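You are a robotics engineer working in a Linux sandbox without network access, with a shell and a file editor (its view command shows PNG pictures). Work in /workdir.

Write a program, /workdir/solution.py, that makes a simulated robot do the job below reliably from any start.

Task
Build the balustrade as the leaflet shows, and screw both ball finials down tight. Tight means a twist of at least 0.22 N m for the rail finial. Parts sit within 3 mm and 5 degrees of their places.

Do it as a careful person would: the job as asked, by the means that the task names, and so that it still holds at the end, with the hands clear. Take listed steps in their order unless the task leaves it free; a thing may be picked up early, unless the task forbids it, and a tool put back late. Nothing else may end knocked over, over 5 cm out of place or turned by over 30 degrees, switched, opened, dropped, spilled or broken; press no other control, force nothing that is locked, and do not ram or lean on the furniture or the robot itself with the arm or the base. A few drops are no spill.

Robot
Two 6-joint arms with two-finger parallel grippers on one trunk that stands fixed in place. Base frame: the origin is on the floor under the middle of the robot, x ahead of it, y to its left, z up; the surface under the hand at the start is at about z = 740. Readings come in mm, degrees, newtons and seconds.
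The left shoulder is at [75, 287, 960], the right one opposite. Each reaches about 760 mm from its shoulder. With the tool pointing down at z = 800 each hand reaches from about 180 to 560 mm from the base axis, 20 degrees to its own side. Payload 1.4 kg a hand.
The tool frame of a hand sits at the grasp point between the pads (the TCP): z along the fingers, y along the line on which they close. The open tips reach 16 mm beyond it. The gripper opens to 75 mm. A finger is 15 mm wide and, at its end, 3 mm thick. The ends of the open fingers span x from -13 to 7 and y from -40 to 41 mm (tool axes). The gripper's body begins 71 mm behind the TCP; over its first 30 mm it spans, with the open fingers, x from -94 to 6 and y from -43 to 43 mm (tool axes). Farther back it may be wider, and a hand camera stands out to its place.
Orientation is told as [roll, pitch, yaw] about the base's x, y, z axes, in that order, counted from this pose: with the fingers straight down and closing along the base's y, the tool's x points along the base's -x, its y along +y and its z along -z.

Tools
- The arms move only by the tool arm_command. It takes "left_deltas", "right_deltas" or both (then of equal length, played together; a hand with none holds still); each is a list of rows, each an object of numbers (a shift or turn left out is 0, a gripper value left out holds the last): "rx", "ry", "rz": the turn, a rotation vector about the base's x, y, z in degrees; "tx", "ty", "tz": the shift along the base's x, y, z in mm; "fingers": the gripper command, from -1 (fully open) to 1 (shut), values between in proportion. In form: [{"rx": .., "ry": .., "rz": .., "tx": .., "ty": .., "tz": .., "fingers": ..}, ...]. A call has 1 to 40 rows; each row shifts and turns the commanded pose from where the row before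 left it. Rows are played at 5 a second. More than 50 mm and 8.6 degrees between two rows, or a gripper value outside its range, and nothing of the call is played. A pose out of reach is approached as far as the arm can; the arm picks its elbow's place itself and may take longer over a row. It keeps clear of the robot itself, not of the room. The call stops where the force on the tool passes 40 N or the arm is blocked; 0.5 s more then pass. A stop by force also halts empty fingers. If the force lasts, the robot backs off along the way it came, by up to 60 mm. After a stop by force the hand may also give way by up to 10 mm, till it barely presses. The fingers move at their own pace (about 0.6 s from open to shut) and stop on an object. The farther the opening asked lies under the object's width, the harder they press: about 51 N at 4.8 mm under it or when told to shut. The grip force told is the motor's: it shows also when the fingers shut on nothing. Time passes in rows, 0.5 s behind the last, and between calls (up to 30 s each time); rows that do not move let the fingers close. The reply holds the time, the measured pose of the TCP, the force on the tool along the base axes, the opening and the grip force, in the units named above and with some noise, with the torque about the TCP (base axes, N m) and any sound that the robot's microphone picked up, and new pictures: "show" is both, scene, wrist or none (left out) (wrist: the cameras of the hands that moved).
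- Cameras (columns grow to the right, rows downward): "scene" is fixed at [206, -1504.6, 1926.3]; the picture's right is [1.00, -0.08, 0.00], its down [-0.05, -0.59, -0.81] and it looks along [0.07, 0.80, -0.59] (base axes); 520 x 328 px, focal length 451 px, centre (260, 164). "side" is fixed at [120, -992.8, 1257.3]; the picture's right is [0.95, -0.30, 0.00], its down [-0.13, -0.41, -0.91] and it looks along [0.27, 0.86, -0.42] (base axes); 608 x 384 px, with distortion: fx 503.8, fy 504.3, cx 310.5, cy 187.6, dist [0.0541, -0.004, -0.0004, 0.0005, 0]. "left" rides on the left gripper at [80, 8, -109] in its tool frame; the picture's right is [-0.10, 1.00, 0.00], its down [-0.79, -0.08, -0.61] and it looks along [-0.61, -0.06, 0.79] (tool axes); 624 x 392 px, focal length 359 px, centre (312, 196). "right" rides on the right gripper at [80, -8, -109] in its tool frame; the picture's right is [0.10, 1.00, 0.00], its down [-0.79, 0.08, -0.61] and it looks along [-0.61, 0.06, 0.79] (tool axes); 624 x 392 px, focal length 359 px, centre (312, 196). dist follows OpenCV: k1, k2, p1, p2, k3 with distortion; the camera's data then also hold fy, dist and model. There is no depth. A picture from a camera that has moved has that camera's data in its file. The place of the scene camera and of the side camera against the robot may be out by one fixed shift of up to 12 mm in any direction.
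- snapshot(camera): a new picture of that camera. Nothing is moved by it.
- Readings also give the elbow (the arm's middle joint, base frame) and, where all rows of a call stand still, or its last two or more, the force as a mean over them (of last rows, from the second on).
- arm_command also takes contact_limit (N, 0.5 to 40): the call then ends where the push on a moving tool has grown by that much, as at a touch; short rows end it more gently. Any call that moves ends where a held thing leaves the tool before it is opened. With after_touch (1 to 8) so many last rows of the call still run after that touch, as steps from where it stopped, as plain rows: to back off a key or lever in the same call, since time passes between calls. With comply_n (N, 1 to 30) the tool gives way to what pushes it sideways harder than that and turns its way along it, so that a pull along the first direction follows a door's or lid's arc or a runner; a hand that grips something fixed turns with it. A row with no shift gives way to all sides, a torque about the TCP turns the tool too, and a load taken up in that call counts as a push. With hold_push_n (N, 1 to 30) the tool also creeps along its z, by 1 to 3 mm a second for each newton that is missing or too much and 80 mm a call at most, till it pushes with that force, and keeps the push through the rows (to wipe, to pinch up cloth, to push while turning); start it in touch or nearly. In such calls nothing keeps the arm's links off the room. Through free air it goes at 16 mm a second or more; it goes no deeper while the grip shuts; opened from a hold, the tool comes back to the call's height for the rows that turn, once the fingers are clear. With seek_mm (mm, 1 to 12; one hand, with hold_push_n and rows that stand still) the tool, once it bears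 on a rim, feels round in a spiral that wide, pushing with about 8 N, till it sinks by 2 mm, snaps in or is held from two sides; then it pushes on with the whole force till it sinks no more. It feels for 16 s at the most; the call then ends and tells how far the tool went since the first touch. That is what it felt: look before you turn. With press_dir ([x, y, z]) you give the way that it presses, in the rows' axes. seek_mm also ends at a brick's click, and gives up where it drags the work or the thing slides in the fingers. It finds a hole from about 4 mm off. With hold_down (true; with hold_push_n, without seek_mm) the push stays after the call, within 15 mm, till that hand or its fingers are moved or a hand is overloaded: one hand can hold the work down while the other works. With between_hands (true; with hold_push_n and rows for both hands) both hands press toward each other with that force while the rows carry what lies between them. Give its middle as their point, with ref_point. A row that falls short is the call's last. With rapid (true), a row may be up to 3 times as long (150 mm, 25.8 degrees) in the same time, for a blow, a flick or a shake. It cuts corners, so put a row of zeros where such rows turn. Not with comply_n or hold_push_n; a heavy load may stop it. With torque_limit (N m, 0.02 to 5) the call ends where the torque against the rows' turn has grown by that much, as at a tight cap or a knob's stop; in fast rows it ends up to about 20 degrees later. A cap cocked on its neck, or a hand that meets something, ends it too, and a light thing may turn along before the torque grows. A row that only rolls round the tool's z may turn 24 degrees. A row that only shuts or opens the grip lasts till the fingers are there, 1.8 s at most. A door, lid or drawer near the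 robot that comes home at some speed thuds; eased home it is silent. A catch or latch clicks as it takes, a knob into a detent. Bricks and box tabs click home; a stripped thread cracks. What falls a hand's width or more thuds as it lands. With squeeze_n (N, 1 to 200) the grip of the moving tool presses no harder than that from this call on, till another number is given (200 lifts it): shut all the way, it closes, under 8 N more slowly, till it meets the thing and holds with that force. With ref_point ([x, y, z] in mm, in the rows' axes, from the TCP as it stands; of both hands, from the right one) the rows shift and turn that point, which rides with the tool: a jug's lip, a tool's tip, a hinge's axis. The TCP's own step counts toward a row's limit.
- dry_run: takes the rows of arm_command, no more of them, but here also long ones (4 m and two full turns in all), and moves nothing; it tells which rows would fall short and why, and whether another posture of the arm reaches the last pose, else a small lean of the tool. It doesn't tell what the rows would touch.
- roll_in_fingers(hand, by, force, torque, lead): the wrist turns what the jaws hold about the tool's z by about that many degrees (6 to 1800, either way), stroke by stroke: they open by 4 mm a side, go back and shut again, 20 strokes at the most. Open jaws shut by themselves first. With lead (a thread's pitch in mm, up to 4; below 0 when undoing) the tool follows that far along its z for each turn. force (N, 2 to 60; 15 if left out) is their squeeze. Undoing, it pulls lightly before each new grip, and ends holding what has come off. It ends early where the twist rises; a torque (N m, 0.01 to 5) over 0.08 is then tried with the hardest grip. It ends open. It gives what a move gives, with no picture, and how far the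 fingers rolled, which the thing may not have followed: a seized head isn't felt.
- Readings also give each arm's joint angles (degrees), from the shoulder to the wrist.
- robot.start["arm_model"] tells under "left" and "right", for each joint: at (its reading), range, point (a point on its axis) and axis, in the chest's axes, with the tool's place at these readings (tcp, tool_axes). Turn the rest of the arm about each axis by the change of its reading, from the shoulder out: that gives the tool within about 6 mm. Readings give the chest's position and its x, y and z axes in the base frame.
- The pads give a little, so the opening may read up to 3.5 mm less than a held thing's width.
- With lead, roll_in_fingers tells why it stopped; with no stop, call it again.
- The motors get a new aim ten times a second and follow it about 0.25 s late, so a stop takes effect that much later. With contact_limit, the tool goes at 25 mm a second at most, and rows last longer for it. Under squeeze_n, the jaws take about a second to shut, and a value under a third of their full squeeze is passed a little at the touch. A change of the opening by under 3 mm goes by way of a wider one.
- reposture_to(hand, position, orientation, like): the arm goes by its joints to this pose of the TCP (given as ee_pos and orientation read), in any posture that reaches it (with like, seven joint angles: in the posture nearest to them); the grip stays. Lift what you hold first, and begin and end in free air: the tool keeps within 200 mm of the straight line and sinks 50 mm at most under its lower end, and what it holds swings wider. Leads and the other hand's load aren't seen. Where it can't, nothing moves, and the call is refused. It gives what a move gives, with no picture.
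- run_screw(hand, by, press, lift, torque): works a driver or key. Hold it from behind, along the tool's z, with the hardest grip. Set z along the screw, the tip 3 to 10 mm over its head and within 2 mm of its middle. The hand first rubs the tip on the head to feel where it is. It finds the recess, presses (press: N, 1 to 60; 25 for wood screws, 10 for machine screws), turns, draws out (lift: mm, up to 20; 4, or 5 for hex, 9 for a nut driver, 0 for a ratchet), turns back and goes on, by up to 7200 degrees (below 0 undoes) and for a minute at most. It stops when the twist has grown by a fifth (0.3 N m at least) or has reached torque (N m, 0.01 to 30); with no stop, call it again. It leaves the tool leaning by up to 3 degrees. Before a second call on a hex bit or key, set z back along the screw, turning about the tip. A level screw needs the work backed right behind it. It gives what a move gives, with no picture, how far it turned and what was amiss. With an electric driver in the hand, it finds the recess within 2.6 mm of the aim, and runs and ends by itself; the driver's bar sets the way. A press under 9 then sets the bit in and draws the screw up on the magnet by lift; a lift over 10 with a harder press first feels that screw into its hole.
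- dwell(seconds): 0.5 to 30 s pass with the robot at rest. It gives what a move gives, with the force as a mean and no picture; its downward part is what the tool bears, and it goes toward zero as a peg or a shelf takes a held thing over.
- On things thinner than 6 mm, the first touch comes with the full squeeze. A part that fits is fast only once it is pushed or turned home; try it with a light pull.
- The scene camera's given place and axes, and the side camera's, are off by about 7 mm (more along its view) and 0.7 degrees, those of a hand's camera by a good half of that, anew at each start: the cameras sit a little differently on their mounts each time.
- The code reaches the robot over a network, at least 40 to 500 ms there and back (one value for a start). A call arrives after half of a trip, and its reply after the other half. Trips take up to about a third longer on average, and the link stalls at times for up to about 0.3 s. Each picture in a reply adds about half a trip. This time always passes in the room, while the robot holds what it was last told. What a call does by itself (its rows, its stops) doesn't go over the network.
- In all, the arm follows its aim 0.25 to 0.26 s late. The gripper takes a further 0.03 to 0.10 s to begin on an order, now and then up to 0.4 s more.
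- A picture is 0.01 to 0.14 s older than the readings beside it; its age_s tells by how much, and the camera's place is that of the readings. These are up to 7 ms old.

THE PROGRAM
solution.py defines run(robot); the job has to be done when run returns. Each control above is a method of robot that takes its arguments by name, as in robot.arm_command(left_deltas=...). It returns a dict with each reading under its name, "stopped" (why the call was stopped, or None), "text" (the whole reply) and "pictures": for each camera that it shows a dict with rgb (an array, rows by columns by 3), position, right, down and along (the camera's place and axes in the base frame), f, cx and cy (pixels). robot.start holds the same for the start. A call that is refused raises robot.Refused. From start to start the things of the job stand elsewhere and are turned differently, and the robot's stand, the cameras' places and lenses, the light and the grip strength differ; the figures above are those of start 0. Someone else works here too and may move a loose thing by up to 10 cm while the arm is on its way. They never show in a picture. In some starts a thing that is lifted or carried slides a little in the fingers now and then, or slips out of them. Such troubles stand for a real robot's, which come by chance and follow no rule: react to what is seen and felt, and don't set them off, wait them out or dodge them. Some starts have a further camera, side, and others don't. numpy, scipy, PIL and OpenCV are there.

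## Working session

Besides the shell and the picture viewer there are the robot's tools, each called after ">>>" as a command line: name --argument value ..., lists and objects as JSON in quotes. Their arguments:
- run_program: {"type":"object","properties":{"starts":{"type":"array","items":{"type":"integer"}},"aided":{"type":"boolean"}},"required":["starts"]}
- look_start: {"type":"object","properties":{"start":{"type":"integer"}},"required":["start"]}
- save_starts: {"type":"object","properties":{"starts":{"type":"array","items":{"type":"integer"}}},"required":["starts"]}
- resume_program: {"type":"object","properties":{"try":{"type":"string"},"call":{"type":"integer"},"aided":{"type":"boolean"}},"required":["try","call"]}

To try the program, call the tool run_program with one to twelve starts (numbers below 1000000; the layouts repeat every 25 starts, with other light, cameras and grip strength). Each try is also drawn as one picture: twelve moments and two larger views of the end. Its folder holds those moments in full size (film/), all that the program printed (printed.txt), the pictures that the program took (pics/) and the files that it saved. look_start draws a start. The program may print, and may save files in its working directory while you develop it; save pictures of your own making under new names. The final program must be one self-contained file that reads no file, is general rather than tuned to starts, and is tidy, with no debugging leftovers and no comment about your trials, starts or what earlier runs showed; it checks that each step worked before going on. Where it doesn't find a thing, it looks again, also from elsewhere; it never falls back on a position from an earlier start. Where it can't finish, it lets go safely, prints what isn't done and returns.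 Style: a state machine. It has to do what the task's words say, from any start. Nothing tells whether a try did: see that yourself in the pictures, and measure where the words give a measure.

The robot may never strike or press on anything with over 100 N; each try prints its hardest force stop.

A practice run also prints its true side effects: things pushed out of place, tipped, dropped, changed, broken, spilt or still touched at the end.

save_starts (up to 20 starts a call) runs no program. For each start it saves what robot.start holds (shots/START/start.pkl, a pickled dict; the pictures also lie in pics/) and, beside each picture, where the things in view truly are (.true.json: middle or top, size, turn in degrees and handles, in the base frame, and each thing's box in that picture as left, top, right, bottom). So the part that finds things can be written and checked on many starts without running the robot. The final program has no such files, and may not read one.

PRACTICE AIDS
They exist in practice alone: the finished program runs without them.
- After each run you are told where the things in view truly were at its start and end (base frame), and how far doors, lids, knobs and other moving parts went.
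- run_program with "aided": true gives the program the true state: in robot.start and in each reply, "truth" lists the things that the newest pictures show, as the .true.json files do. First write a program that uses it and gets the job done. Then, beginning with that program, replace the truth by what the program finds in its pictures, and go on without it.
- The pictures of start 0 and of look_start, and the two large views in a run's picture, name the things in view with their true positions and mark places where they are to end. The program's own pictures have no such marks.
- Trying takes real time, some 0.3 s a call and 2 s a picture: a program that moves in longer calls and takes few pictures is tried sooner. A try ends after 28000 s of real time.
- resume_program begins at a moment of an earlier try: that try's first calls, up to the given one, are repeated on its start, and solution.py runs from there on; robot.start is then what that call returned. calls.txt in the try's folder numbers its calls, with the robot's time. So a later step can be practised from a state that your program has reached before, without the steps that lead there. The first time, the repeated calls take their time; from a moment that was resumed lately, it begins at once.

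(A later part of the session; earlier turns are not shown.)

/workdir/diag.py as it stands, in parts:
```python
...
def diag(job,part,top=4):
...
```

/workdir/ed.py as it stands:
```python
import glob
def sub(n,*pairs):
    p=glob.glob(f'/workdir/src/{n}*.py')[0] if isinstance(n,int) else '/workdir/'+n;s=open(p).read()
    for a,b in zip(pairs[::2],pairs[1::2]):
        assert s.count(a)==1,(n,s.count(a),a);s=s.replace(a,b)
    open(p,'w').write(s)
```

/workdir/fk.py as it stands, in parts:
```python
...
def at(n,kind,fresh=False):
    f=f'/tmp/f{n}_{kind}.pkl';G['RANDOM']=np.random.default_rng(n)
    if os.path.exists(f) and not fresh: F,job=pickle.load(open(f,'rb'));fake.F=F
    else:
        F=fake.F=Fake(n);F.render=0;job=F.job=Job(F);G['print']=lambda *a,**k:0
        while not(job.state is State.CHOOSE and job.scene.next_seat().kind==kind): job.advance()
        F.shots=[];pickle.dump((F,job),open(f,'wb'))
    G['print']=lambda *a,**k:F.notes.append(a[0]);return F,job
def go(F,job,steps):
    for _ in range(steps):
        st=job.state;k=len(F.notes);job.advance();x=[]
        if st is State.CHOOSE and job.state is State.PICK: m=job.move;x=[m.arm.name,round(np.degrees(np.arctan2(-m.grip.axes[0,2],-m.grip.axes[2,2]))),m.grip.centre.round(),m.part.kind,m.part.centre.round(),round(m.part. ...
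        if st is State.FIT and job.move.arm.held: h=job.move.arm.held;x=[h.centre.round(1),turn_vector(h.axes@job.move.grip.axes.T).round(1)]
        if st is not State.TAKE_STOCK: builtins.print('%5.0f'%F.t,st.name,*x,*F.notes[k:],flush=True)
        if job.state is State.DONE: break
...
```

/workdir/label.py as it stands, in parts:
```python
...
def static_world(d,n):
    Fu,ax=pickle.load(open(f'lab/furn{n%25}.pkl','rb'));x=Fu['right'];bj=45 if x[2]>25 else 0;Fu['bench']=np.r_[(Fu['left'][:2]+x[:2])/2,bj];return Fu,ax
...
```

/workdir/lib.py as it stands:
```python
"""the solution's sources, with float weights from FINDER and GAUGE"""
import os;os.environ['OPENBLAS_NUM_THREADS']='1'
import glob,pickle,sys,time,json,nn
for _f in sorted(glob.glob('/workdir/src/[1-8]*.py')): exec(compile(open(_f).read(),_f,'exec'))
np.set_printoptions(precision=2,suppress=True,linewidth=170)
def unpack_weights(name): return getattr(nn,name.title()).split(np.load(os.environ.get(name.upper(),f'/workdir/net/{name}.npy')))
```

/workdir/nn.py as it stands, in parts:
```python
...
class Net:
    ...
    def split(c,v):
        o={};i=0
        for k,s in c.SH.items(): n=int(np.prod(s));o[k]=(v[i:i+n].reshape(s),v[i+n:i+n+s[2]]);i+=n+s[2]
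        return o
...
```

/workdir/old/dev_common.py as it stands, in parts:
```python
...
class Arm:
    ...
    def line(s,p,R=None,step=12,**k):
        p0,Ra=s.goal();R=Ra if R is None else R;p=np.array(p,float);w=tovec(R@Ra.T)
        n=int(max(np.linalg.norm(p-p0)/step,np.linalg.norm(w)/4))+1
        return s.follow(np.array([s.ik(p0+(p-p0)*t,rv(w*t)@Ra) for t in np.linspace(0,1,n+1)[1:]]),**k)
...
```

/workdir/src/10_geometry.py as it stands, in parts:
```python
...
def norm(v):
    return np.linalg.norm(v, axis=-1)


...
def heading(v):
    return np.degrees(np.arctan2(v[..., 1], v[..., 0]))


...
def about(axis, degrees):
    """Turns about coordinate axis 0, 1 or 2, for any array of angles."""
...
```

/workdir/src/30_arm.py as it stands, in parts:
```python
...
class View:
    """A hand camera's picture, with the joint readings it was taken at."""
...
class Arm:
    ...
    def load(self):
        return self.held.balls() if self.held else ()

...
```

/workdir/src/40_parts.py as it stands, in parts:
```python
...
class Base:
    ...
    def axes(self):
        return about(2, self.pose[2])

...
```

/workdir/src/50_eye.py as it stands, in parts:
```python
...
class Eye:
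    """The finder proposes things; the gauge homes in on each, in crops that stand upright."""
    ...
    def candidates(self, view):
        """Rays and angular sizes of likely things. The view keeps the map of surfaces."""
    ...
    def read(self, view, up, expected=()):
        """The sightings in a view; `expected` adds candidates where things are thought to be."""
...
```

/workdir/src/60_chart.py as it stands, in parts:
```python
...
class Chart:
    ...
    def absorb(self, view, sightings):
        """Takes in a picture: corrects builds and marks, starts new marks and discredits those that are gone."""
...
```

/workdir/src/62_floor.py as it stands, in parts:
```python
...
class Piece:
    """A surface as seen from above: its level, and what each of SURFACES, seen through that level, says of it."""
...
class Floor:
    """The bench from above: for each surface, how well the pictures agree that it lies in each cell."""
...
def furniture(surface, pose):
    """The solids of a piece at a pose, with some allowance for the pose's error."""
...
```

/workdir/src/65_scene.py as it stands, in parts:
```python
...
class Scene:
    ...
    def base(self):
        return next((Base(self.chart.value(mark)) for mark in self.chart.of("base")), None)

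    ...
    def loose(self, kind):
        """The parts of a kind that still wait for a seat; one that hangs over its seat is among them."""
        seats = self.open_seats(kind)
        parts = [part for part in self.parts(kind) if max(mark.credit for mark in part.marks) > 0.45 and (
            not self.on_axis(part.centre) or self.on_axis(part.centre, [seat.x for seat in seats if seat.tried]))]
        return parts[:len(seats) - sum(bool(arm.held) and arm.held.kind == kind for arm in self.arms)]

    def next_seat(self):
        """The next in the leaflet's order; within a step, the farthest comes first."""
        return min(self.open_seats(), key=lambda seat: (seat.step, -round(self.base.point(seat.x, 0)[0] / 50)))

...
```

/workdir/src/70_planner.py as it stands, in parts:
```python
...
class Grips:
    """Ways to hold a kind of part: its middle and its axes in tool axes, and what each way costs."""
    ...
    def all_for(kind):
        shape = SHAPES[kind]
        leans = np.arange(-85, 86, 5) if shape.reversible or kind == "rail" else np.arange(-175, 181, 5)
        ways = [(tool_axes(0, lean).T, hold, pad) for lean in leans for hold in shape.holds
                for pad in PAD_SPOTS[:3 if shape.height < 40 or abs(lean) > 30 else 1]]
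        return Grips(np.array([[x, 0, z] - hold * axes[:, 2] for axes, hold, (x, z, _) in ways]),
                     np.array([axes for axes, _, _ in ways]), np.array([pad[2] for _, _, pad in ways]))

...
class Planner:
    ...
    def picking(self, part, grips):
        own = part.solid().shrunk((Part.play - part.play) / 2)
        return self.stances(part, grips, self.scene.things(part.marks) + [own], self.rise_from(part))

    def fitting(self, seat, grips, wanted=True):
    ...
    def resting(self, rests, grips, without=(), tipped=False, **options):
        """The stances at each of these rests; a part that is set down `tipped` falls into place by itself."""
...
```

```bash
cd /workdir && cat > /tmp/d1.py <<'E'
import sys;sys.path.insert(0,'/workdir')
from fk import *
from diag import diag
F,job=at(23,'urn');go(F,job,2);P=job.planner;S=job.scene;print=builtins.print
part=S.loose('urn')[0];g=Grips.all_for('urn');seat=S.next_seat();lean=np.degrees(np.arctan2(-g.axes[:,0,2],-g.axes[:,2,2])).round()
print(part.centre,part.tilt,S.base.pose)
L=lambda st:[sorted(set(lean[np.isfinite(c)].astype(int).tolist())) for c in st.costs]
R=lambda st:[(x[0],x[-1]) if x else () for x in L(st)]
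print('pick',L(P.picking(part,g)));print('fit',L(P.fitting(seat,g)))
for ly in(0,1):
    rests=P.rests('urn',ly,part.marks)
    for r,a,b in zip(rests,P.resting(rests,g,part.marks),P.resting(rests,g,part.marks,tipped=True)): print(r.centre.round(),heading(r.axes[:,2]).round(),R(a),R(b))
E
python3 /tmp/d1.py | head -60
```

```text
  577 CHOOSE
[ 576.62 -321.12  770.87] 180.0 [457.76   0.63 -89.73]
pick [[], []]
fit [[-75, -70, -65, -60, -55, -50, -45, -40, -35, -30, 25, 30, 35, 40, 45, 50, 55, 60, 65, 70, 75], [-75, -70, -65, -60, -55, -50, -45, -40, -35, -30, -25, 25, 30, 35, 40, 45, 50, 55, 60, 65, 70, 75]]
[300. 280. 786.] 0.0 [(-50, 60), (40, 65)] [(-60, 70), (30, 75)]
[380. 280. 786.] 0.0 [(-50, 60), (45, 65)] [(-60, 70), (35, 75)]
[340.  60. 771.] 0.0 [(-45, 60), (-25, 60)] [(-55, 70), (-40, 70)]
[ 340. -340.  786.] 0.0 [(60, 60), (-55, 60)] [(50, 70), (-70, 70)]
[300. 360. 786.] 0.0 [(-55, 65), (60, 60)] [(-70, 75), (50, 70)]
[ 440. -320.  786.] 0.0 [(), (-50, 60)] [(), (-60, 70)]
[ 320. -100.  771.] 0.0 [(-35, 60), (-30, 60)] [(-50, 70), (-40, 70)]
[380. 360. 786.] 0.0 [(-55, 65), ()] [(-70, 75), ()]
[ 460. -240.  786.] 0.0 [(50, 65), (-50, 65)] [(40, 75), (-60, 75)]
[ 300. -220.  786.] 0.0 [(30, 65), (-50, 60)] [(20, 75), (-60, 70)]
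[360. 520. 771.] 0.0 [(-50, 60), ()] [(-60, 70), ()]
[560. 440. 771.] 0.0 [(-50, 60), ()] [(-60, 70), ()]
[ 240. -580.  771.] 0.0 [(), (-50, 60)] [(), (-60, 70)]
[500. 500. 771.] 0.0 [(-50, 60), ()] [(-60, 70), ()]
[300. 280. 776.] 0.0 [(50, 105), (-110, -90)] [(40, 115), (-120, -80)]
[300. 280. 776.] 45.0 [(-115, 145), (115, 140)] [(-125, 155), (105, 150)]
[300. 280. 776.] 90.0 [(-115, 125), (115, 140)] [(-125, 135), (105, 150)]
[300. 280. 776.] 135.0 [(-115, 55), (-125, 140)] [(-125, 65), (-130, 150)]
[300. 280. 776.] 180.0 [(-120, -65), (65, 75)] [(-130, -55), (50, 85)]
[300. 280. 776.] -135.0 [(-125, 80), (-55, -25)] [(-135, 90), (-65, -15)]
[300. 280. 776.] -90.0 [(-125, 135), (-55, -30)] [(-135, 145), (-65, -15)]
[300. 280. 776.] -45.0 [(-125, 140), (-55, 75)] [(-135, 145), (-65, 85)]
[340.  60. 762.] 0.0 [(90, 135), (90, 135)] [(80, 145), (80, 145)]
[340.  60. 762.] 45.0 [(-110, 120), (85, 120)] [(-115, 130), (75, 130)]
[340.  60. 762.] 90.0 [(-110, 55), (70, 135)] [(-120, 65), (55, 145)]
[340.  60. 762.] 135.0 [(-100, -45), (-100, 110)] [(-110, -35), (-110, 120)]
[340.  60. 762.] 180.0 [(-80, -35), (-80, -45)] [(-90, -20), (-90, -35)]
[340.  60. 762.] -135.0 [(-95, 120), (-85, -45)] [(-105, 130), (-95, -35)]
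[340.  60. 762.] -90.0 [(-125, 130), (-90, -35)] [(-135, 140), (-100, -20)]
[340.  60. 762.] -45.0 [(70, 120), (-100, 125)] [(60, 130), (-110, 135)]
[ 340. -340.  776.] 0.0 [(), (50, 135)] [(), (40, 145)]
[ 340. -340.  776.] 45.0 [(), (-115, 125)] [(), (-125, 135)]
[ 340. -340.  776.] 90.0 [(), (-130, 120)] [(), (-140, 130)]
[ 340. -340.  776.] 135.0 [(), (-120, -35)] [(), (-130, -25)]
[ 340. -340.  776.] 180.0 [(), (-115, -45)] [(), (-125, -35)]
[ 340. -340.  776.] -135.0 [(), (-125, 85)] [(), (-135, 95)]
[ 340. -340.  776.] -90.0 [(), (-115, 135)] [(), (-125, 145)]
[ 340. -340.  776.] -45.0 [(), (45, 130)] [(), (30, 140)]
[ 320. -100.  762.] 0.0 [(-105, 115), (85, 110)] [(-115, 125), (75, 120)]
[ 320. -100.  762.] 45.0 [(-100, 115), (60, 125)] [(-110, 120), (50, 135)]
[ 320. -100.  762.] 90.0 [(-80, -35), (-100, 130)] [(-90, -20), (-100, 140)]
[ 320. -100.  762.] 135.0 [(-80, -40), (-90, 115)] [(-90, -35), (-100, 125)]
[ 320. -100.  762.] 180.0 [(-85, 65), (-85, -65)] [(-95, 75), (-95, -50)]
[ 320. -100.  762.] -135.0 [(-110, 120), (-110, -40)] [(-120, 130), (-120, -30)]
[ 320. -100.  762.] -90.0 [(90, 135), (-105, 70)] [(70, 145), (-110, 80)]
[ 320. -100.  762.] -45.0 [(90, 125), (-105, 135)] [(80, 130), (-115, 145)]
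[420. 340. 776.] 90.0 [(-115, 135), ()] [(-125, 145), ()]
[420. 340. 776.] -90.0 [(-125, 120), ()] [(-135, 130), ()]
```

```bash
cd /workdir && cat > /tmp/d1.py <<'E'
import sys;sys.path.insert(0,'/workdir')
from fk import *
from diag import diag
F,job=at(23,'urn');go(F,job,2);P=job.planner;S=job.scene;print=builtins.print
part=S.loose('urn')[0];diag(job,part,6);print(F.Fu,[(t['kind'],t['centre'].round()) for t in F.T if norm(t['centre']-part.centre)<200],[(s.centre.round(),heading(s.axes[:,0])) for s in S.furniture['leaflet']])
E
python3 /tmp/d1.py | head -60
```

```text
  577 CHOOSE
   right -125.0 [-3.  0.  4.] [ 57.5  -8.6 -11.   57. ] [   4.   45.   21. -115.  -27.  -21.]
   right -125.0 [-1.  0.  8.] [ 48.5  -4.  -11.6  57. ] [   7.   46.   16. -105.  -36.  -31.]
   right -125.0 [-3.  0.  4.] [ 56.   -8.6 -11.8  57. ] [  -9.   44.   22. -118.   25.   19.]
   right -125.0 [-1.  0.  8.] [ 40.9  -4.  -11.8  57. ] [  8.  48.   8. -93. -43. -42.]
   right -130.0 [-0.  0.  8.] [ 45.1   9.6 -11.9  57. ] [  7.  48.   4. -85. -39. -44.]
   right -125.0 [-1.  0.  8.] [ 49.9  -3.9 -12.   57. ] [  -4.   42.   27. -124.    4.    3.]
{'holder': array([470., 305.,  -2.]), 'left': array([359.82, 308.03,  -1.73]), 'right': array([ 349.56, -294.38,    0.  ]), 'rest': array([251.68,  13.25,  -2.38]), 'leaflet': array([ 599.89, -343.51,  -11.09]), 'bench': array([354.69,   6.82,   0.  ])} [('urn', array([ 577., -321.,  771.]))] [(array([ 631., -349.,  872.]), np.float64(-11.5)), (array([ 717., -367.,  805.]), np.float64(-11.500000000000002))]
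```

View /workdir/shots/23/pics/000_scene.png

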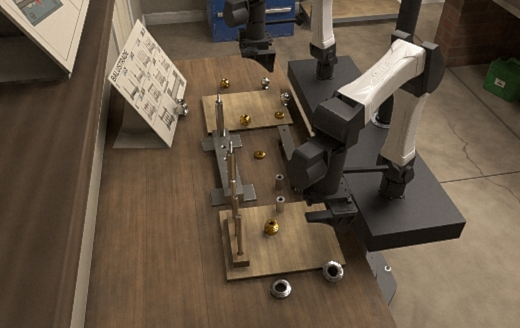

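```bash
cd /workdir && cat vw.py; python3 - <<'E'
from lib import *
for f in glob.glob('lab/*.an'):
    n=int(f.split('start')[1][:-3])
    if n%25==23: print(f)
E
ls runs | grep -E "start(23|48|73|98|123)$"
```

```text
"""vw.py run_start first last [scale] [state]: pictures with sightings (green), marks (red) and truth (blue)"""
from lib import *
def load(d):
    L,V=pickle.load(open(d+'/log.pkl','rb'));files={h:sorted(glob.glob(f'{d}/pics/*_{h}.png'),key=lambda f:int(os.path.basename(f).split('_')[0]))[1:] for h in SIDES};c={h:0 for h in SIDES}
    for v in V: v['file']=files[v['h']][c[v['h']]];c[v['h']]+=1
    return L,V
def draw(v,sc=.66,flip=True):
    im=(255*(cv2.imread(v['file'])/255)**.7).astype('B')[::-1,::-1].copy();c,R=Build(SIDES[v['h']],v['E'][int(v['h']=='right')]).camera(v['j'],v['way']);im=cv2.resize(im,None,fx=sc,fy=sc,interpolation=cv2.INTER_AREA)
    P=lambda q:tuple(np.int32(np.clip((-q[:2]/q[2]*359.4+[312,196])*sc,-999,1999)))
    for k,ray,d,b,ax,se,q in v['S']: cv2.circle(im,P(ray),int(SPANS[k]/d*359*sc),(0,255,0));cv2.putText(im,'%s%d'%(k[:3],9.9*q),P(ray),0,.35,(0,255,0))
    for k,car,val,p,ax,cr,seen,sg in v['marks']:
        q=(p-c)@R
        if k!='base' and q[2]>20: cv2.drawMarker(im,P(q),(0,255,255) if car else (0,0,255),1,7)
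    for t in v['truth'] or []:
        q=(t['centre']-c)@R
        if q[2]>20: cv2.circle(im,P(q),2,(255,80,0),-1)
    cv2.putText(im,'%s %d %s'%(v['file'].split('_start')[1].split('/')[0],v['call'],v['h']),(3,12),0,.4,(255,255,255));return im
def sheet(ims,cols=3,out='v/t.png'):
    while len(ims)%cols: ims.append(ims[0]*0)
    cv2.imwrite(out,np.vstack([np.hstack(ims[i:i+cols]) for i in range(0,len(ims),cols)]))
if __name__=='__main__':
    ims=[]
    for a in sys.argv[1:]:
        r,lo,hi=a.split(':');L,V=load(glob.glob('runs/'+r.replace('_','_start'))[0]);ims+=[draw(v,float(os.environ.get('SC',.66))) for v in V if int(lo)<=v['call']<=int(hi)]
    sheet(ims,int(os.environ.get('COLS',3)))
lab/011_start23.an
011_start23
```

```bash
cd /workdir && cat > /tmp/d4.py <<'E'
import sys;sys.path.insert(0,'/workdir')
from lib import *
d=pickle.load(open('lab/011_start23.an','rb'));print(d.keys(),[ (k,type(v)) for k,v in d.items()])
f=pickle.load(open('lab/011_start23.fix','rb'));print(f.keys())
E
python3 /tmp/d4.py; ls runs/011_start23 | head; sed -n 1,40p label.py | cut -c1-260
```

```text
dict_keys(['V', 'M', 'E', 'slack', 'o', 'gauge', 'E0', 'A']) [('V', <class 'list'>), ('M', <class 'numpy.ndarray'>), ('E', <class 'numpy.ndarray'>), ('slack', <class 'numpy.ndarray'>), ('o', <class 'dict'>), ('gauge', <class 'numpy.ndarray'>), ('E0', <class 'numpy.ndarray'>), ('A', <class 'numpy.ndarray'>)]
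dict_keys(['things', 'pose', 'E'])
calls.txt
film
film.png
log.pkl
pics
printed.txt
solution.py
from scene import *
CL='other table board rest holder leaflet base beam shaft cover sleeve cup bead urn collar finial tip stud shoulder hole eye'.split();CI={k:i for i,k in enumerate(CL)}
ANY=len(CL)   # some background class
yy,xx=np.mgrid[:196,:312];PIX=np.stack([2*xx+.5,2*yy+.5],-1);RAY=unit(np.concatenate([(PIX-C)/F,np.ones((196,312,1))],-1)).astype('f')
def hit_box(o,d,half):
    with np.errstate(all='ignore'):
        a,b=(-np.array(half)-o).astype('f')/d,(np.array(half)-o).astype('f')/d;lo,hi=np.minimum(a,b).max(-1),np.maximum(a,b).min(-1)
    return np.where((lo<hi)&(lo>0),lo,np.inf)
def hit_rev(o,d,prof):
    P=[(0,prof[0][1])]+list(prof)+[(0,prof[-1][1])];best=np.full(d.shape[:-1],np.inf);d=d.astype(float);dd=d[...,0]**2+d[...,1]**2;od=o[0]*d[...,0]+o[1]*d[...,1];oo=o[0]**2+o[1]**2
    with np.errstate(all='ignore'):
      for (r0,z0),(r1,z1) in zip(P,P[1:]):
        if abs(z1-z0)<1e-6:
            t=(z0-o[2])/d[...,2];ok=(oo+2*t*od+t*t*dd<max(r0,r1)**2)&(t>0);best=np.where(ok&(t<best),t,best);continue
        k=(r1-r0)/(z1-z0);e=r0+k*(o[2]-z0);A=dd-(k*d[...,2])**2;B=od-e*k*d[...,2];q=np.sqrt(B*B-A*(oo-e*e))
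        for t in((-B-q)/A,(-B+q)/A):
            z=o[2]+t*d[...,2];best=np.where((z>=z0)&(z<=z1)&(t>0)&(t<best),t,best)
    return best
class Canvas:
    def __init__(s,c,R): s.c,s.R=c,R;s.D=RAY@R.T.astype('f');s.z=np.full((196,312),np.inf);s.id=np.zeros((196,312),'B');s.T=[]
    def window(s,p,A,half):
        q=(p+(np.array([[i,j,k] for i in(-1,1) for j in(-1,1) for k in(-1,1)])*half)@A.T-s.c)@s.R
        if q[:,2].max()<5: return None
        if q[:,2].min()<5: return np.s_[:,:]
        u=(q[:,:2]/q[:,2:]*F+C)/2;lo=np.maximum(np.floor(u.min(0))-1,0).astype(int);hi=np.minimum(u.max(0)+2,[312,196]).astype(int)
        return np.s_[lo[1]:hi[1],lo[0]:hi[0]] if (hi>lo).all() else None
    def put(s,p,A,shape,label):
        rev=isinstance(shape,list);half=[max(r for r,z in shape)]*2+[max(abs(z) for r,z in shape)] if rev else shape;w=s.window(p,A,half)
        if w is None: return
        o=(s.c-p)@A;d=s.D[w]@A.astype('f');t=hit_rev(o,d,shape) if rev else hit_box(o,d,shape);m=t<s.z[w]
        s.z[w][m]=t[m];s.id[w][m]=label(o+d[m]*t[m][:,None]) if callable(label) else label
    def mark(s,k,p,axis,w=1.,key=-1):
        s.T.append([CI[k],*((p-s.c)@s.R),*(axis@s.R),w,key,*p]);return 31+len(s.T)
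def rim(k,half,b): return lambda q:np.where((abs(q[:,:2])>np.array(half[:2])-b).any(1),ANY,CI[k])
def fat(prof,g): return [(r+g,z) for r,z in prof]
def render(v,c,R,E,Fu,things):
    """things: dicts with kind, centre, axes (base, rail) or axis, weight, key"""
    cv=Canvas(c,R);b=Fu['bench'];B=about(2,b[2]);o=np.r_[b[:2],740.]
    with np.errstate(all='ignore'):
        t=(740-c[2])/cv.D[...,2];q=(c+cv.D*t[...,None]-o)@B
```

```bash
cd /workdir && cat > /tmp/d4.py <<'E'
import sys;sys.path.insert(0,'/workdir')
from lib import *
import label
d=pickle.load(open('lab/011_start23.an','rb'));V=d['V'];f=pickle.load(open('lab/011_start23.fix','rb'));print(V[0].keys(),len(V),type(f['pose']))
p=np.array([577,-321,771.]);out=[]
for v,ps in zip(V,f['pose']):
    c,R=ps[:2];q=(p-c)@R
    if q[2]>0 and abs(q[0]/q[2])<.7 and abs(q[1]/q[2])<.4: out.append((norm(q),v['file'],q,heading(c-p)))
out.sort(key=lambda o:o[0]);ims=[]
for dd,fn,q,hd in out[:8]:
    im=cv2.imread(fn);u=q[:2]/q[2]*359.4+[312,196];r=int(75/dd*359);im=cv2.getRectSubPix(im,(2*r,2*r),tuple(u));im=cv2.resize(im[::-1,::-1],(280,280),interpolation=cv2.INTER_CUBIC);ims.append((255*(im/255)**.7).astype('B'));print(round(dd),round(hd))
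while len(ims)%4: ims.append(ims[0]*0)
cv2.imwrite('v/t.png',np.vstack([np.hstack(ims[i:i+4]) for i in range(0,len(ims),4)]))
E
python3 /tmp/d4.py; grep -n "leaflet" label.py | cut -c1-330
```

```text
dict_keys(['h', 'file', 'j', 'way', 'gap', 'truth', 'call', 'oj', 'ogap', 'note', 'focal']) 92 <class 'tuple'>
2:CL='other table board rest holder leaflet base beam shaft cover sleeve cup bead urn collar finial tip stud shoulder hole eye'.split();CI={k:i for i,k in enumerate(CL)}
46:    x=Fu['leaflet'];A=about(2,x[2]);L=A@about(1,-61.5);p=np.r_[x[:2],740]+A@[-24,0,0]
47:    cv.put(p+L@[150,0,0],L,(168,228,1),lambda q:np.where((abs(q[:,0])>138)|(abs(q[:,1])>196),ANY,CI['leaflet']))Traceback (most recent call last):
  File "/tmp/d4.py", line 8, in <module>
    if q[2]>0 and abs(q[0]/q[2])<.7 and abs(q[1]/q[2])<.4: out.append((norm(q),v['file'],q,heading(c-p)))
       ~^^^
IndexError: invalid index to scalar variable.
```

View /workdir/v/t.png

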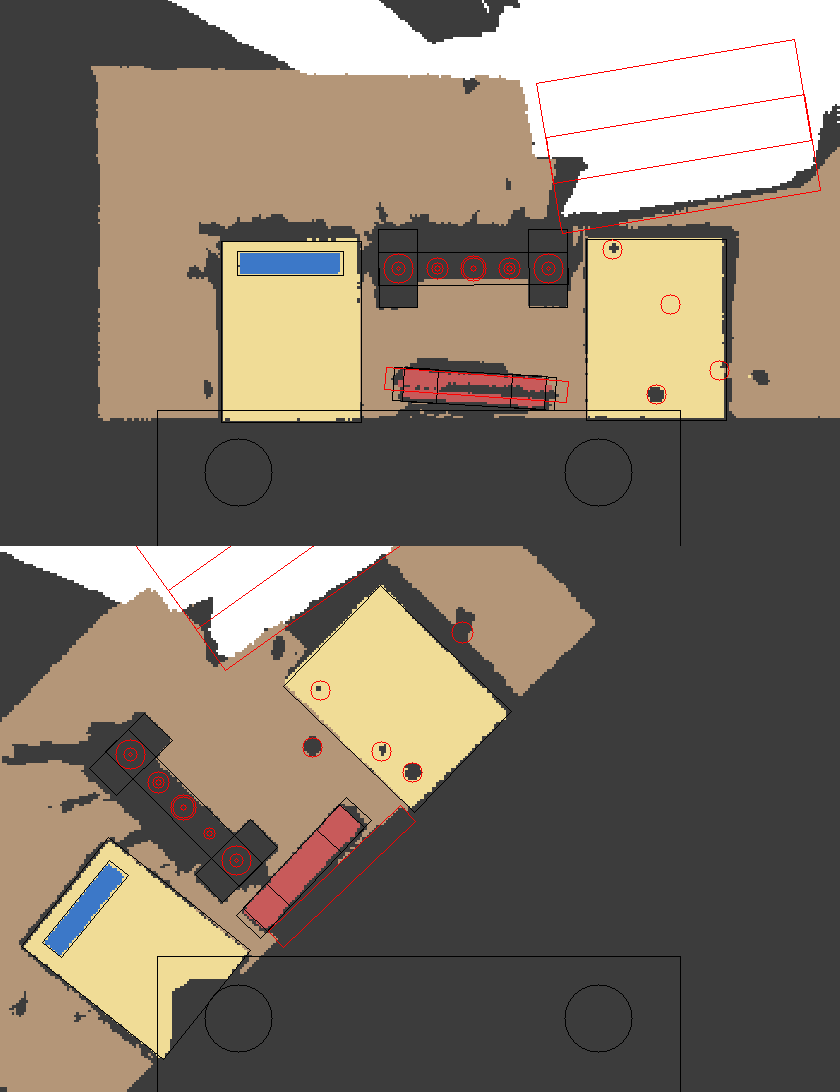

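```bash
cd /workdir && sed -i "s/zip(V,f\['pose'\])/zip(V,zip(*f['pose']))/" /tmp/d4.py && python3 /tmp/d4.py
```

```text
dict_keys(['h', 'file', 'j', 'way', 'gap', 'truth', 'call', 'oj', 'ogap', 'note', 'focal']) 92 <class 'tuple'>
237 175
303 156
308 -175
318 -130
324 139
331 149
341 -120
365 -162
```

View /workdir/v/t.png

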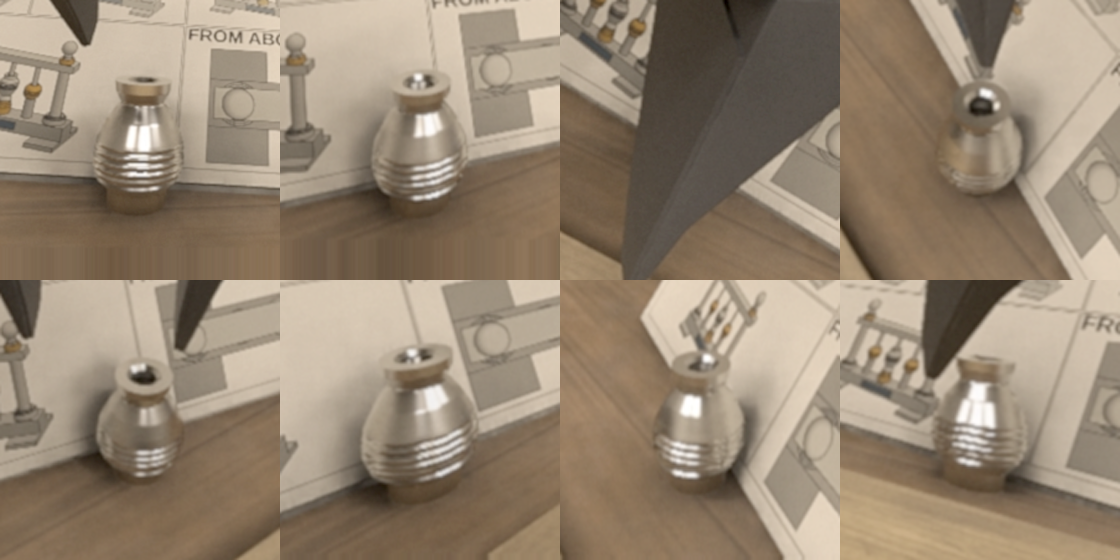

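```bash
cd /workdir && cat src/50_eye.py | sed -n 95,190p; cat > /tmp/d5.py <<'E'
import sys;sys.path.insert(0,'/workdir')
from lib import *
import label
out=[]
for name in ['011_start23','017_start143','017_start126','017_start134']:
    d=pickle.load(open(f'lab/{name}.an','rb'));V=d['V'];f=pickle.load(open(f'lab/{name}.fix','rb'));Fu=label.static_world(d,int(name.split('start')[1]))[0]
    fl=Floor();eye=Eye();P=list(zip(*f['pose']));ims=[]
    for v,(c,R) in list(zip(V,P))[:18]:
        w=View(None,cv2.imread(v['file'])[...,::-1].copy(),359.4,None,None);w.camera=lambda c=c,R=R:(c,R);eye.read(w,R[2],[]);fl.absorb(w)
    pose=fl.fit('leaflet')[0];print(name,pose,Fu['leaflet'],(pose-Fu['leaflet'])@about(2,pose[2]))
    A=about(2,pose[2]);o=np.r_[pose[:2],740];sc=[]
    for v,(c,R) in zip(V,P):
        q=(o-c)@R
        if q[2]>0 and abs(q[0]/q[2])<.6 and abs(q[1]/q[2])<.4: sc.append((norm(q),v['file'],c,R))
    sc.sort(key=lambda s:s[0]);ims=[]
    for _,fn,c,R in sc[:3]:
        # rectify onto the table plane
        Wm=np.array([[359.4,0,312],[0,359.4,196],[0,0,1]])@R.T@np.c_[-A[:,1],-A[:,0],o+A@[40,200,0]-c]
        im=cv2.warpPerspective(cv2.imread(fn),Wm@np.diag([1,.5,1]),(400,200),flags=cv2.WARP_INVERSE_MAP|1);im=(255*(im/255)**.7).astype('B')
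        for x in(0,-10,-20,-30,-40):
            for u in range(0,400,40): cv2.line(im,(u,2*(40-x)),(u+6,2*(40-x)),(0,0,255) if x else (255,0,0))
        ims.append(im)
    while len(ims)<3: ims.append(np.zeros((200,400,3),'B'))
    out.append(np.hstack(ims))
cv2.imwrite('v/t.png',np.vstack(out))
E
python3 /tmp/d5.py
```

```text
        answer = self.layer("out", self.block("f", fine + unfold(self.layer("up1", middle))))[0]
        return softmax(answer[..., :13]), 16 * answer[..., 13:15], 24 * np.exp(answer[..., 15])


class Gauge(Net):
    """For each crop of 48 x 48 pixels: kind, shift of the middle, blur, size and axis of the thing in it."""

    def __call__(self, crops):
        x = self.rectified("a", self.layer("stem", encode(crops, 2)))
        x = self.block("c", self.layer("down2", fold(self.block("b", self.rectified("down1", fold(x))))))
        x = self.block("d", self.layer("gather", fold(self.rectified("down3", fold(x)), 3)))
        x = self.layer("out", x)[:, 0, 0]
        return (softmax(x[:, :13]), 0.2 * x[:, 13:15], 0.05 * np.exp(np.clip(x[:, 15], -2, 3)), 0.2 * x[:, 16],
                0.5 * x[:, 17:23][:, [[0, 3, 4], [3, 1, 5], [4, 5, 2]]], 0.5 * x[:, 23:26])


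class Eye:
    """The finder proposes things; the gauge homes in on each, in crops that stand upright."""

    def __init__(self):
        self.finder, self.gauge = Finder("finder"), Gauge("gauge")
        rays = sheet_rays(sheet_grid(1))
        self.tangents = (rays[..., :2] / rays[..., 2:]).astype(np.float32)

    def candidates(self, view):
        """Rays and angular sizes of likely things. The view keeps the map of surfaces."""
        source = self.tangents * np.float32(view.focal) + view.lens()[:2, 2].astype(np.float32)
        odds, shifts, sizes = self.finder(cv2.remap(view.rgb, source, None, cv2.INTER_LINEAR))
        rays = unit(np.dstack([*np.meshgrid(*(np.arange(n // 4) for n in view.rgb.shape[1::-1])),
                               np.ones(np.array(view.rgb.shape[:2]) // 4)]) @ np.linalg.inv(view.lens(4)).T)
        cells = (2 * SHEET_FOCAL * rays[..., :2] / (1 + rays[..., 2:]) + np.array(SHEET[::-1]) / 2) / 4 - 0.5
        view.surfaces = cv2.remap(odds, cells.astype(np.float32), None, cv2.INTER_LINEAR,
                                  borderMode=cv2.BORDER_REPLICATE)[..., :len(SURFACES)]
        shares = odds[..., len(SURFACES):].sum(2)
        voters = shares > 0.3
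        spots, sizes, shares = (sheet_grid(4) + shifts)[voters], sizes[voters], shares[voters]
        groups, found = cKDTree(spots).query_ball_point(spots, 2 + 0.35 * sizes), []
        free = np.ones(len(spots), bool)
        for first in np.argsort([-shares[group].sum() for group in groups]):
            group = groups[first]
            if free[first] and shares[group].sum() > 1 + sizes[first] ** 2 / 400:
                spot, size = np.average(spots[group], 0, shares[group]), np.median(sizes[group])
                free &= norm(spots - spot) > 0.7 * size
                ray = sheet_rays(spot)
                found.append((ray, size * (1 + ray[2]) / (2 * SHEET_FOCAL)))
        return found[:40]

    def measure(self, view, rays, sizes, up, mirror):
        """One pass of the gauge; all that it tells is turned into the camera's axes."""
        right = unit(np.cross(1e-4 * EX - up, rays))
        frames = np.stack([mirror * right, np.cross(rays, right), rays], 2)
        crops = []
        for frame, pitch in zip(frames, sizes / 34):
            warp = view.lens() @ frame @ [[pitch, 0, -47.5 * pitch], [0, pitch, -47.5 * pitch], [0, 0, 1]]
            crop = cv2.warpPerspective(view.rgb, warp, (96, 96), flags=cv2.WARP_INVERSE_MAP | cv2.INTER_LINEAR)
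            crops.append(cv2.GaussianBlur(cv2.resize(crop, (48, 48), interpolation=cv2.INTER_AREA), (3, 3), 0.4))
        odds, shifts, blurs, growth, spreads, tops = self.gauge(np.array(crops))
        rays = unit(apply(frames, np.c_[shifts * sizes[:, None], np.ones(len(rays))]))
        return rays, sizes * np.exp(np.clip(growth, -0.5, 0.5)), odds, blurs, frames @ spreads @ inverse(frames), apply(frames, tops)

    def read(self, view, up, expected=()):
        """The sightings in a view; `expected` adds candidates where things are thought to be."""
        candidates = self.candidates(view) + list(expected)
        if not candidates:
            return []
        rays, sizes = map(np.array, zip(*candidates))
        for mirror in (1, -1):
            rays, sizes, odds, *_ = self.measure(view, rays, sizes, up, mirror)
            keep = []
            for i in np.argsort(odds[:, 0]):
                if odds[i, 0] < 0.9 and all(norm(rays[keep] - rays[i]) > 0.15 * sizes[i]):
                    keep.append(i)
            if not keep:
                return []
            rays, sizes = rays[keep], sizes[keep]
        passes = [self.measure(view, rays, sizes, up, mirror) for mirror in (1, -1)]
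        found = []
        for before, ray, size, odds, blur, spread, top in zip(rays, *(np.mean(pair, 0) for pair in zip(*passes))):
            kind = list(SPANS)[odds[1:].argmax()]
            blur = np.hypot(blur, norm(ray - before) / size / 2)
            axis = np.linalg.eigh(spread)[1][:, 2]
            quality = odds[1:].max() * min(1.0, 0.07 / blur) * min(1.0, size * view.focal / 12)
            found.append(Sighting(kind, unit(ray), SPANS[kind] / size, blur,
                                  axis * np.copysign(1, axis @ top), abs(axis @ top), quality))
        found.sort(key=lambda sighting: -sighting.quality)
        return [s for i, s in enumerate(found) if s.quality > 0.3 and view.shows(s.ray, -5) and not any(
            norm(s.ray - better.ray) * s.distance < (0.6 if better.kind == s.kind else 0.2) * SPANS[s.kind]
            for better in found[:i])]


011_start23 [ 585.25 -335.73  -12.5 ] [ 599.89 -343.51  -11.09] [-15.98   4.43  -1.41]Traceback (most recent call last):
  File "/tmp/d5.py", line 6, in <module>
    d=pickle.load(open(f'lab/{name}.an','rb'));V=d['V'];f=pickle.load(open(f'lab/{name}.fix','rb'));Fu=label.static_world(d,int(name.split('start')[1]))[0]
                  ~~~~^^^^^^^^^^^^^^^^^^^^^^^
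FileNotFoundError: [Errno 2] No such file or directory: 'lab/017_start143.an'
```

View /workdir/v/t.png

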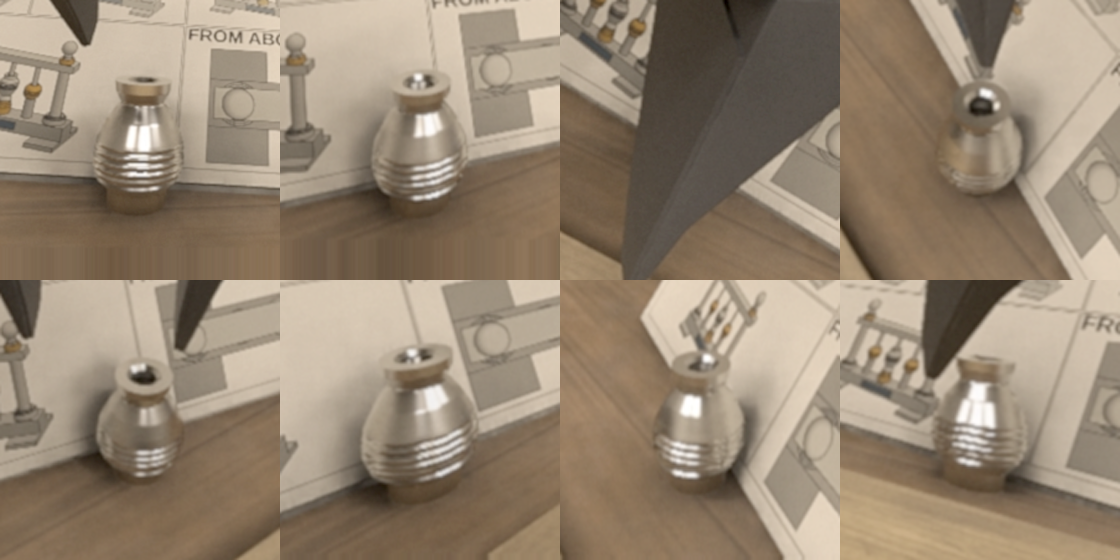

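```bash
cd /workdir && ls lab/017*.an | xargs -n1 basename | tr '\n' ' '; N=$(ls lab/017*.an | head -3 | xargs -n1 basename | sed "s/.an//;s/.*/'&'/" | paste -sd,); sed -i "s/'017_start143','017_start126','017_start134'/$N/" /tmp/d5.py; python3 /tmp/d5.py
```

```text
011_start23 [ 585.25 -335.73  -12.5 ] [ 599.89 -343.51  -11.09] [-15.98   4.43  -1.41]ls: cannot access 'lab/017*.an': No such file or directory
basename: missing operand
Try 'basename --help' for more information.
ls: cannot access 'lab/017*.an': No such file or directory
basename: missing operand
Try 'basename --help' for more information.
```

View /workdir/v/t.png

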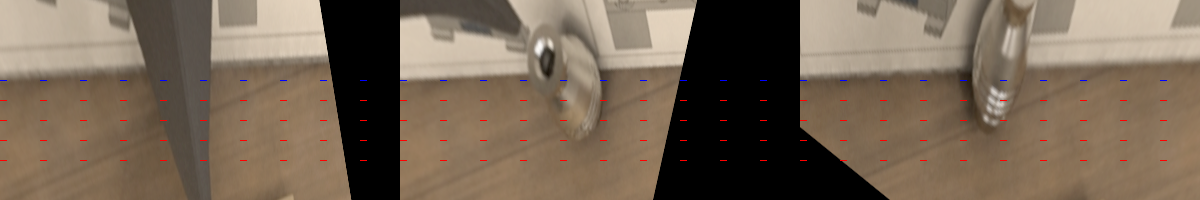

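```bash
cd /workdir && ls lab/*.an | xargs -n1 basename | sed 's/.an//' | tr '\n' ' '; cat > /tmp/d5.py <<'E'
import sys;sys.path.insert(0,'/workdir')
from lib import *
import label
out=[];seen=set()
for fa in sorted(glob.glob('lab/*.an')):
    name=fa[4:-3];n=int(name.split('start')[1])
    if n%25 in seen: continue
    seen.add(n%25)
    d=pickle.load(open(f'lab/{name}.an','rb'));V=d['V'];f=pickle.load(open(f'lab/{name}.fix','rb'));Fu=label.static_world(d,n)[0]
    fl=Floor();eye=Eye();P=list(zip(*f['pose']))
    for v,(c,R) in list(zip(V,P))[:18]:
        w=View(None,cv2.imread(v['file'])[...,::-1].copy(),359.4,None,None);w.camera=lambda c=c,R=R:(c,R);eye.candidates(w);fl.absorb(w)
    pose=fl.fit('leaflet')[0]
    A=about(2,pose[2]);o=np.r_[pose[:2],740];ims=[]
    for v,(c,R) in zip(V,P):
        Wm=np.array([[359.4,0,312],[0,359.4,196],[0,0,1]])@R.T@np.c_[-A[:,1],-A[:,0],o+A@[50,270,0]-c]
        if (o-c)@R[:,2]<50 or (c-o)@A[:,0]>0: continue
        im=cv2.warpPerspective(cv2.imread(v['file']),Wm@np.diag([1.5,1,1]),(360,100),flags=cv2.WARP_INVERSE_MAP|1).astype('f');im[im.sum(2)<120]=np.nan;ims.append(im)
    import warnings;warnings.simplefilter('ignore');im=np.nan_to_num(np.nanmedian(ims,0));im=(255*(im/255)**.7).astype('B')
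    for x in(20,0,-20,-40):
        for u in range(0,360,40): cv2.line(im,(u,(50-x)),(u+6,(50-x)),(0,0,255) if x else (255,0,0))
    cv2.putText(im,'%d %s'%(n%25,((pose-Fu['leaflet'])@A).round()),(2,96),0,.4,(0,255,0));out.append(im)
while len(out)%3: out.append(0*im)
cv2.imwrite('v/t.png',np.vstack([np.hstack(out[i:i+3]) for i in range(0,len(out),3)]))
E
timeout 560 python3 /tmp/d5.py
```

```text
009_start0 010_start1 010_start10 010_start11 010_start12 010_start2 010_start3 010_start4 010_start5 010_start6 010_start7 010_start8 010_start9 011_start13 011_start14 011_start15 011_start16 011_start17 011_start18 011_start19 011_start20 011_start21 011_start22 011_start23 011_start24 
```

View /workdir/v/t.png

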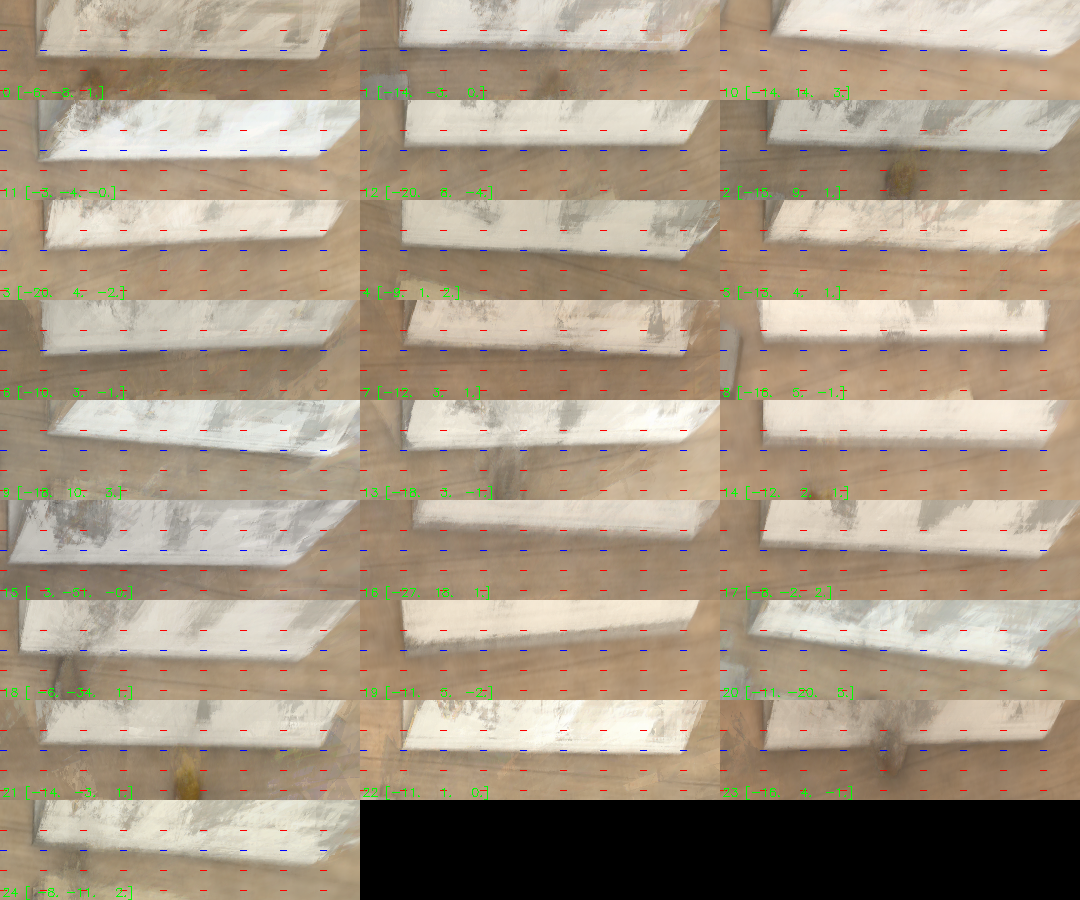

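```bash
cd /workdir && python3 - <<'E'
t=open('/tmp/d5.py').read()
t=t.replace("out=[];seen=set()","out=[];seen=set();PIECES['leaflet']=Piece(742.,(-0.02,-2,-2,-1,0,1,0),(12,212),1)").replace("o=np.r_[pose[:2],740]","o=np.r_[pose[:2],740]-12*A[:,0]").replace("    cv2.putText","    for y in(-212,212): cv2.line(im,(int((270-y)/1.5),40),(int((270-y)/1.5),60),(0,255,0))\n    cv2.putText")
open('/tmp/d5.py','w').write(t)
E
timeout 560 python3 /tmp/d5.py; tail -1 net/g5.log
```

```text
34 min step 16234 ce 0.1313 hit 0.9707 off 0.0627 scale 0.0458 axis 0.1389
```

View /workdir/v/t.png

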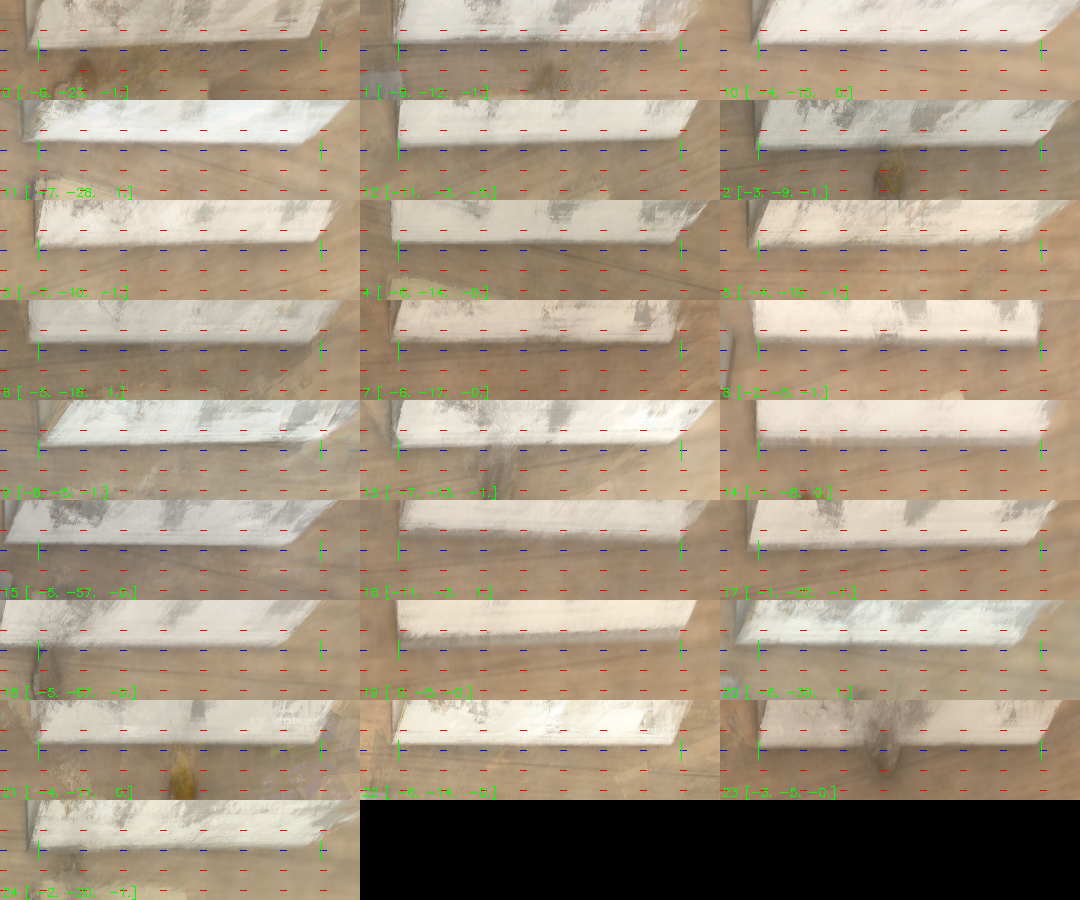

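```bash
cd /workdir && cat > /tmp/e.py <<'E'
import sys;sys.path.insert(0,'/workdir')
from ed import sub
sub(62,'Piece(760.0, (-0.02, -2, -2, -1, 0, 1, 0), (20, 210), 1)','Piece(742.0, (-0.02, -2, -2, -1, 0, 1, 0), (12, 212), 1)',
'[([42, 0, 132], (156, 218, 8), 61.5), ([130, 0, 65], (85, 218, 65), 0)]','[([67, 0, 132], (156, 245, 8), 61.5), ([155, 0, 65], (85, 245, 65), 0)]')
E
python3 /tmp/e.py; python3 - <<'E'
t=open('/workdir/fake.py').read()
t=t.replace("        s.slip=","        s.furn=[replace(x,half=(x.half[0],212,x.half[2])) if x.half[1]==245 else x for x in s.furn]\n        s.slip=")
open('/workdir/fake.py','w').write(t)
E
rm -f /tmp/f*_*.pkl; timeout 570 python3 fake.py 23 24 4 5 19 13 2>&1 | sed -E 's/ [LR]-?[0-9]+//g;s/ [a-z]+:[0-9.]+\/-?[0-9]+//g' | cut -c1-420; tail -1 net/g5.log
```

```text
23 seated 16 t 1580 pics 100 cpu 42 base [0. 0.] (rest cover up 7) (rest urn lying 0) (rest urn up 1)
24 seated 16 t 1551 pics 97 cpu 33 base [-109.    5.] P (rest cover up 6)
4 seated 16 t 1543 pics 93 cpu 28 base [-49.  25.] P !TOUCH TIGHTEN -2 !TOUCH TIGHTEN -2 !TOUCH TIGHTEN -2 !TOUCH TIGHTEN -3 !TOUCH TIGHTEN -3 !TOUCH TIGHTEN -3 !TOUCH TIGHTEN -4 !TOUCH TIGHTEN -4 !TOUCH TIGHTEN -4 !TOUCH TIGHTEN -5 !TOUCH TIGHTEN -5
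5 seated 16 t 1593 pics 100 cpu 52 base [0. 0.] (rest cup up 5) (rest urn lying 0) (rest urn up 1)
19 seated 16 t 1516 pics 106 cpu 38 base [0. 0.] S S S S S S (rest cover up -1) (rest cover up 6) !TOUCH TIGHTEN -2 !TOUCH TIGHTEN -2 !TOUCH TIGHTEN -2 !TOUCH TIGHTEN -3 !TOUCH TIGHTEN -3 !TOUCH TIGHTEN -3 !TOUCH TIGHTEN -4 !TOUCH TIGHTEN -4 !TOUCH TIGHTEN -5 !TOUCH TIGHTEN -5 !TOUCH TIGHTEN -5
13 seated 16 t 1691 pics 110 cpu 56 base [0. 0.] (rest cover up 0) (rest urn lying -1) (rest urn up 2) (rest rail up -11) !TOUCH SET_DOWN -7
done 17709
```

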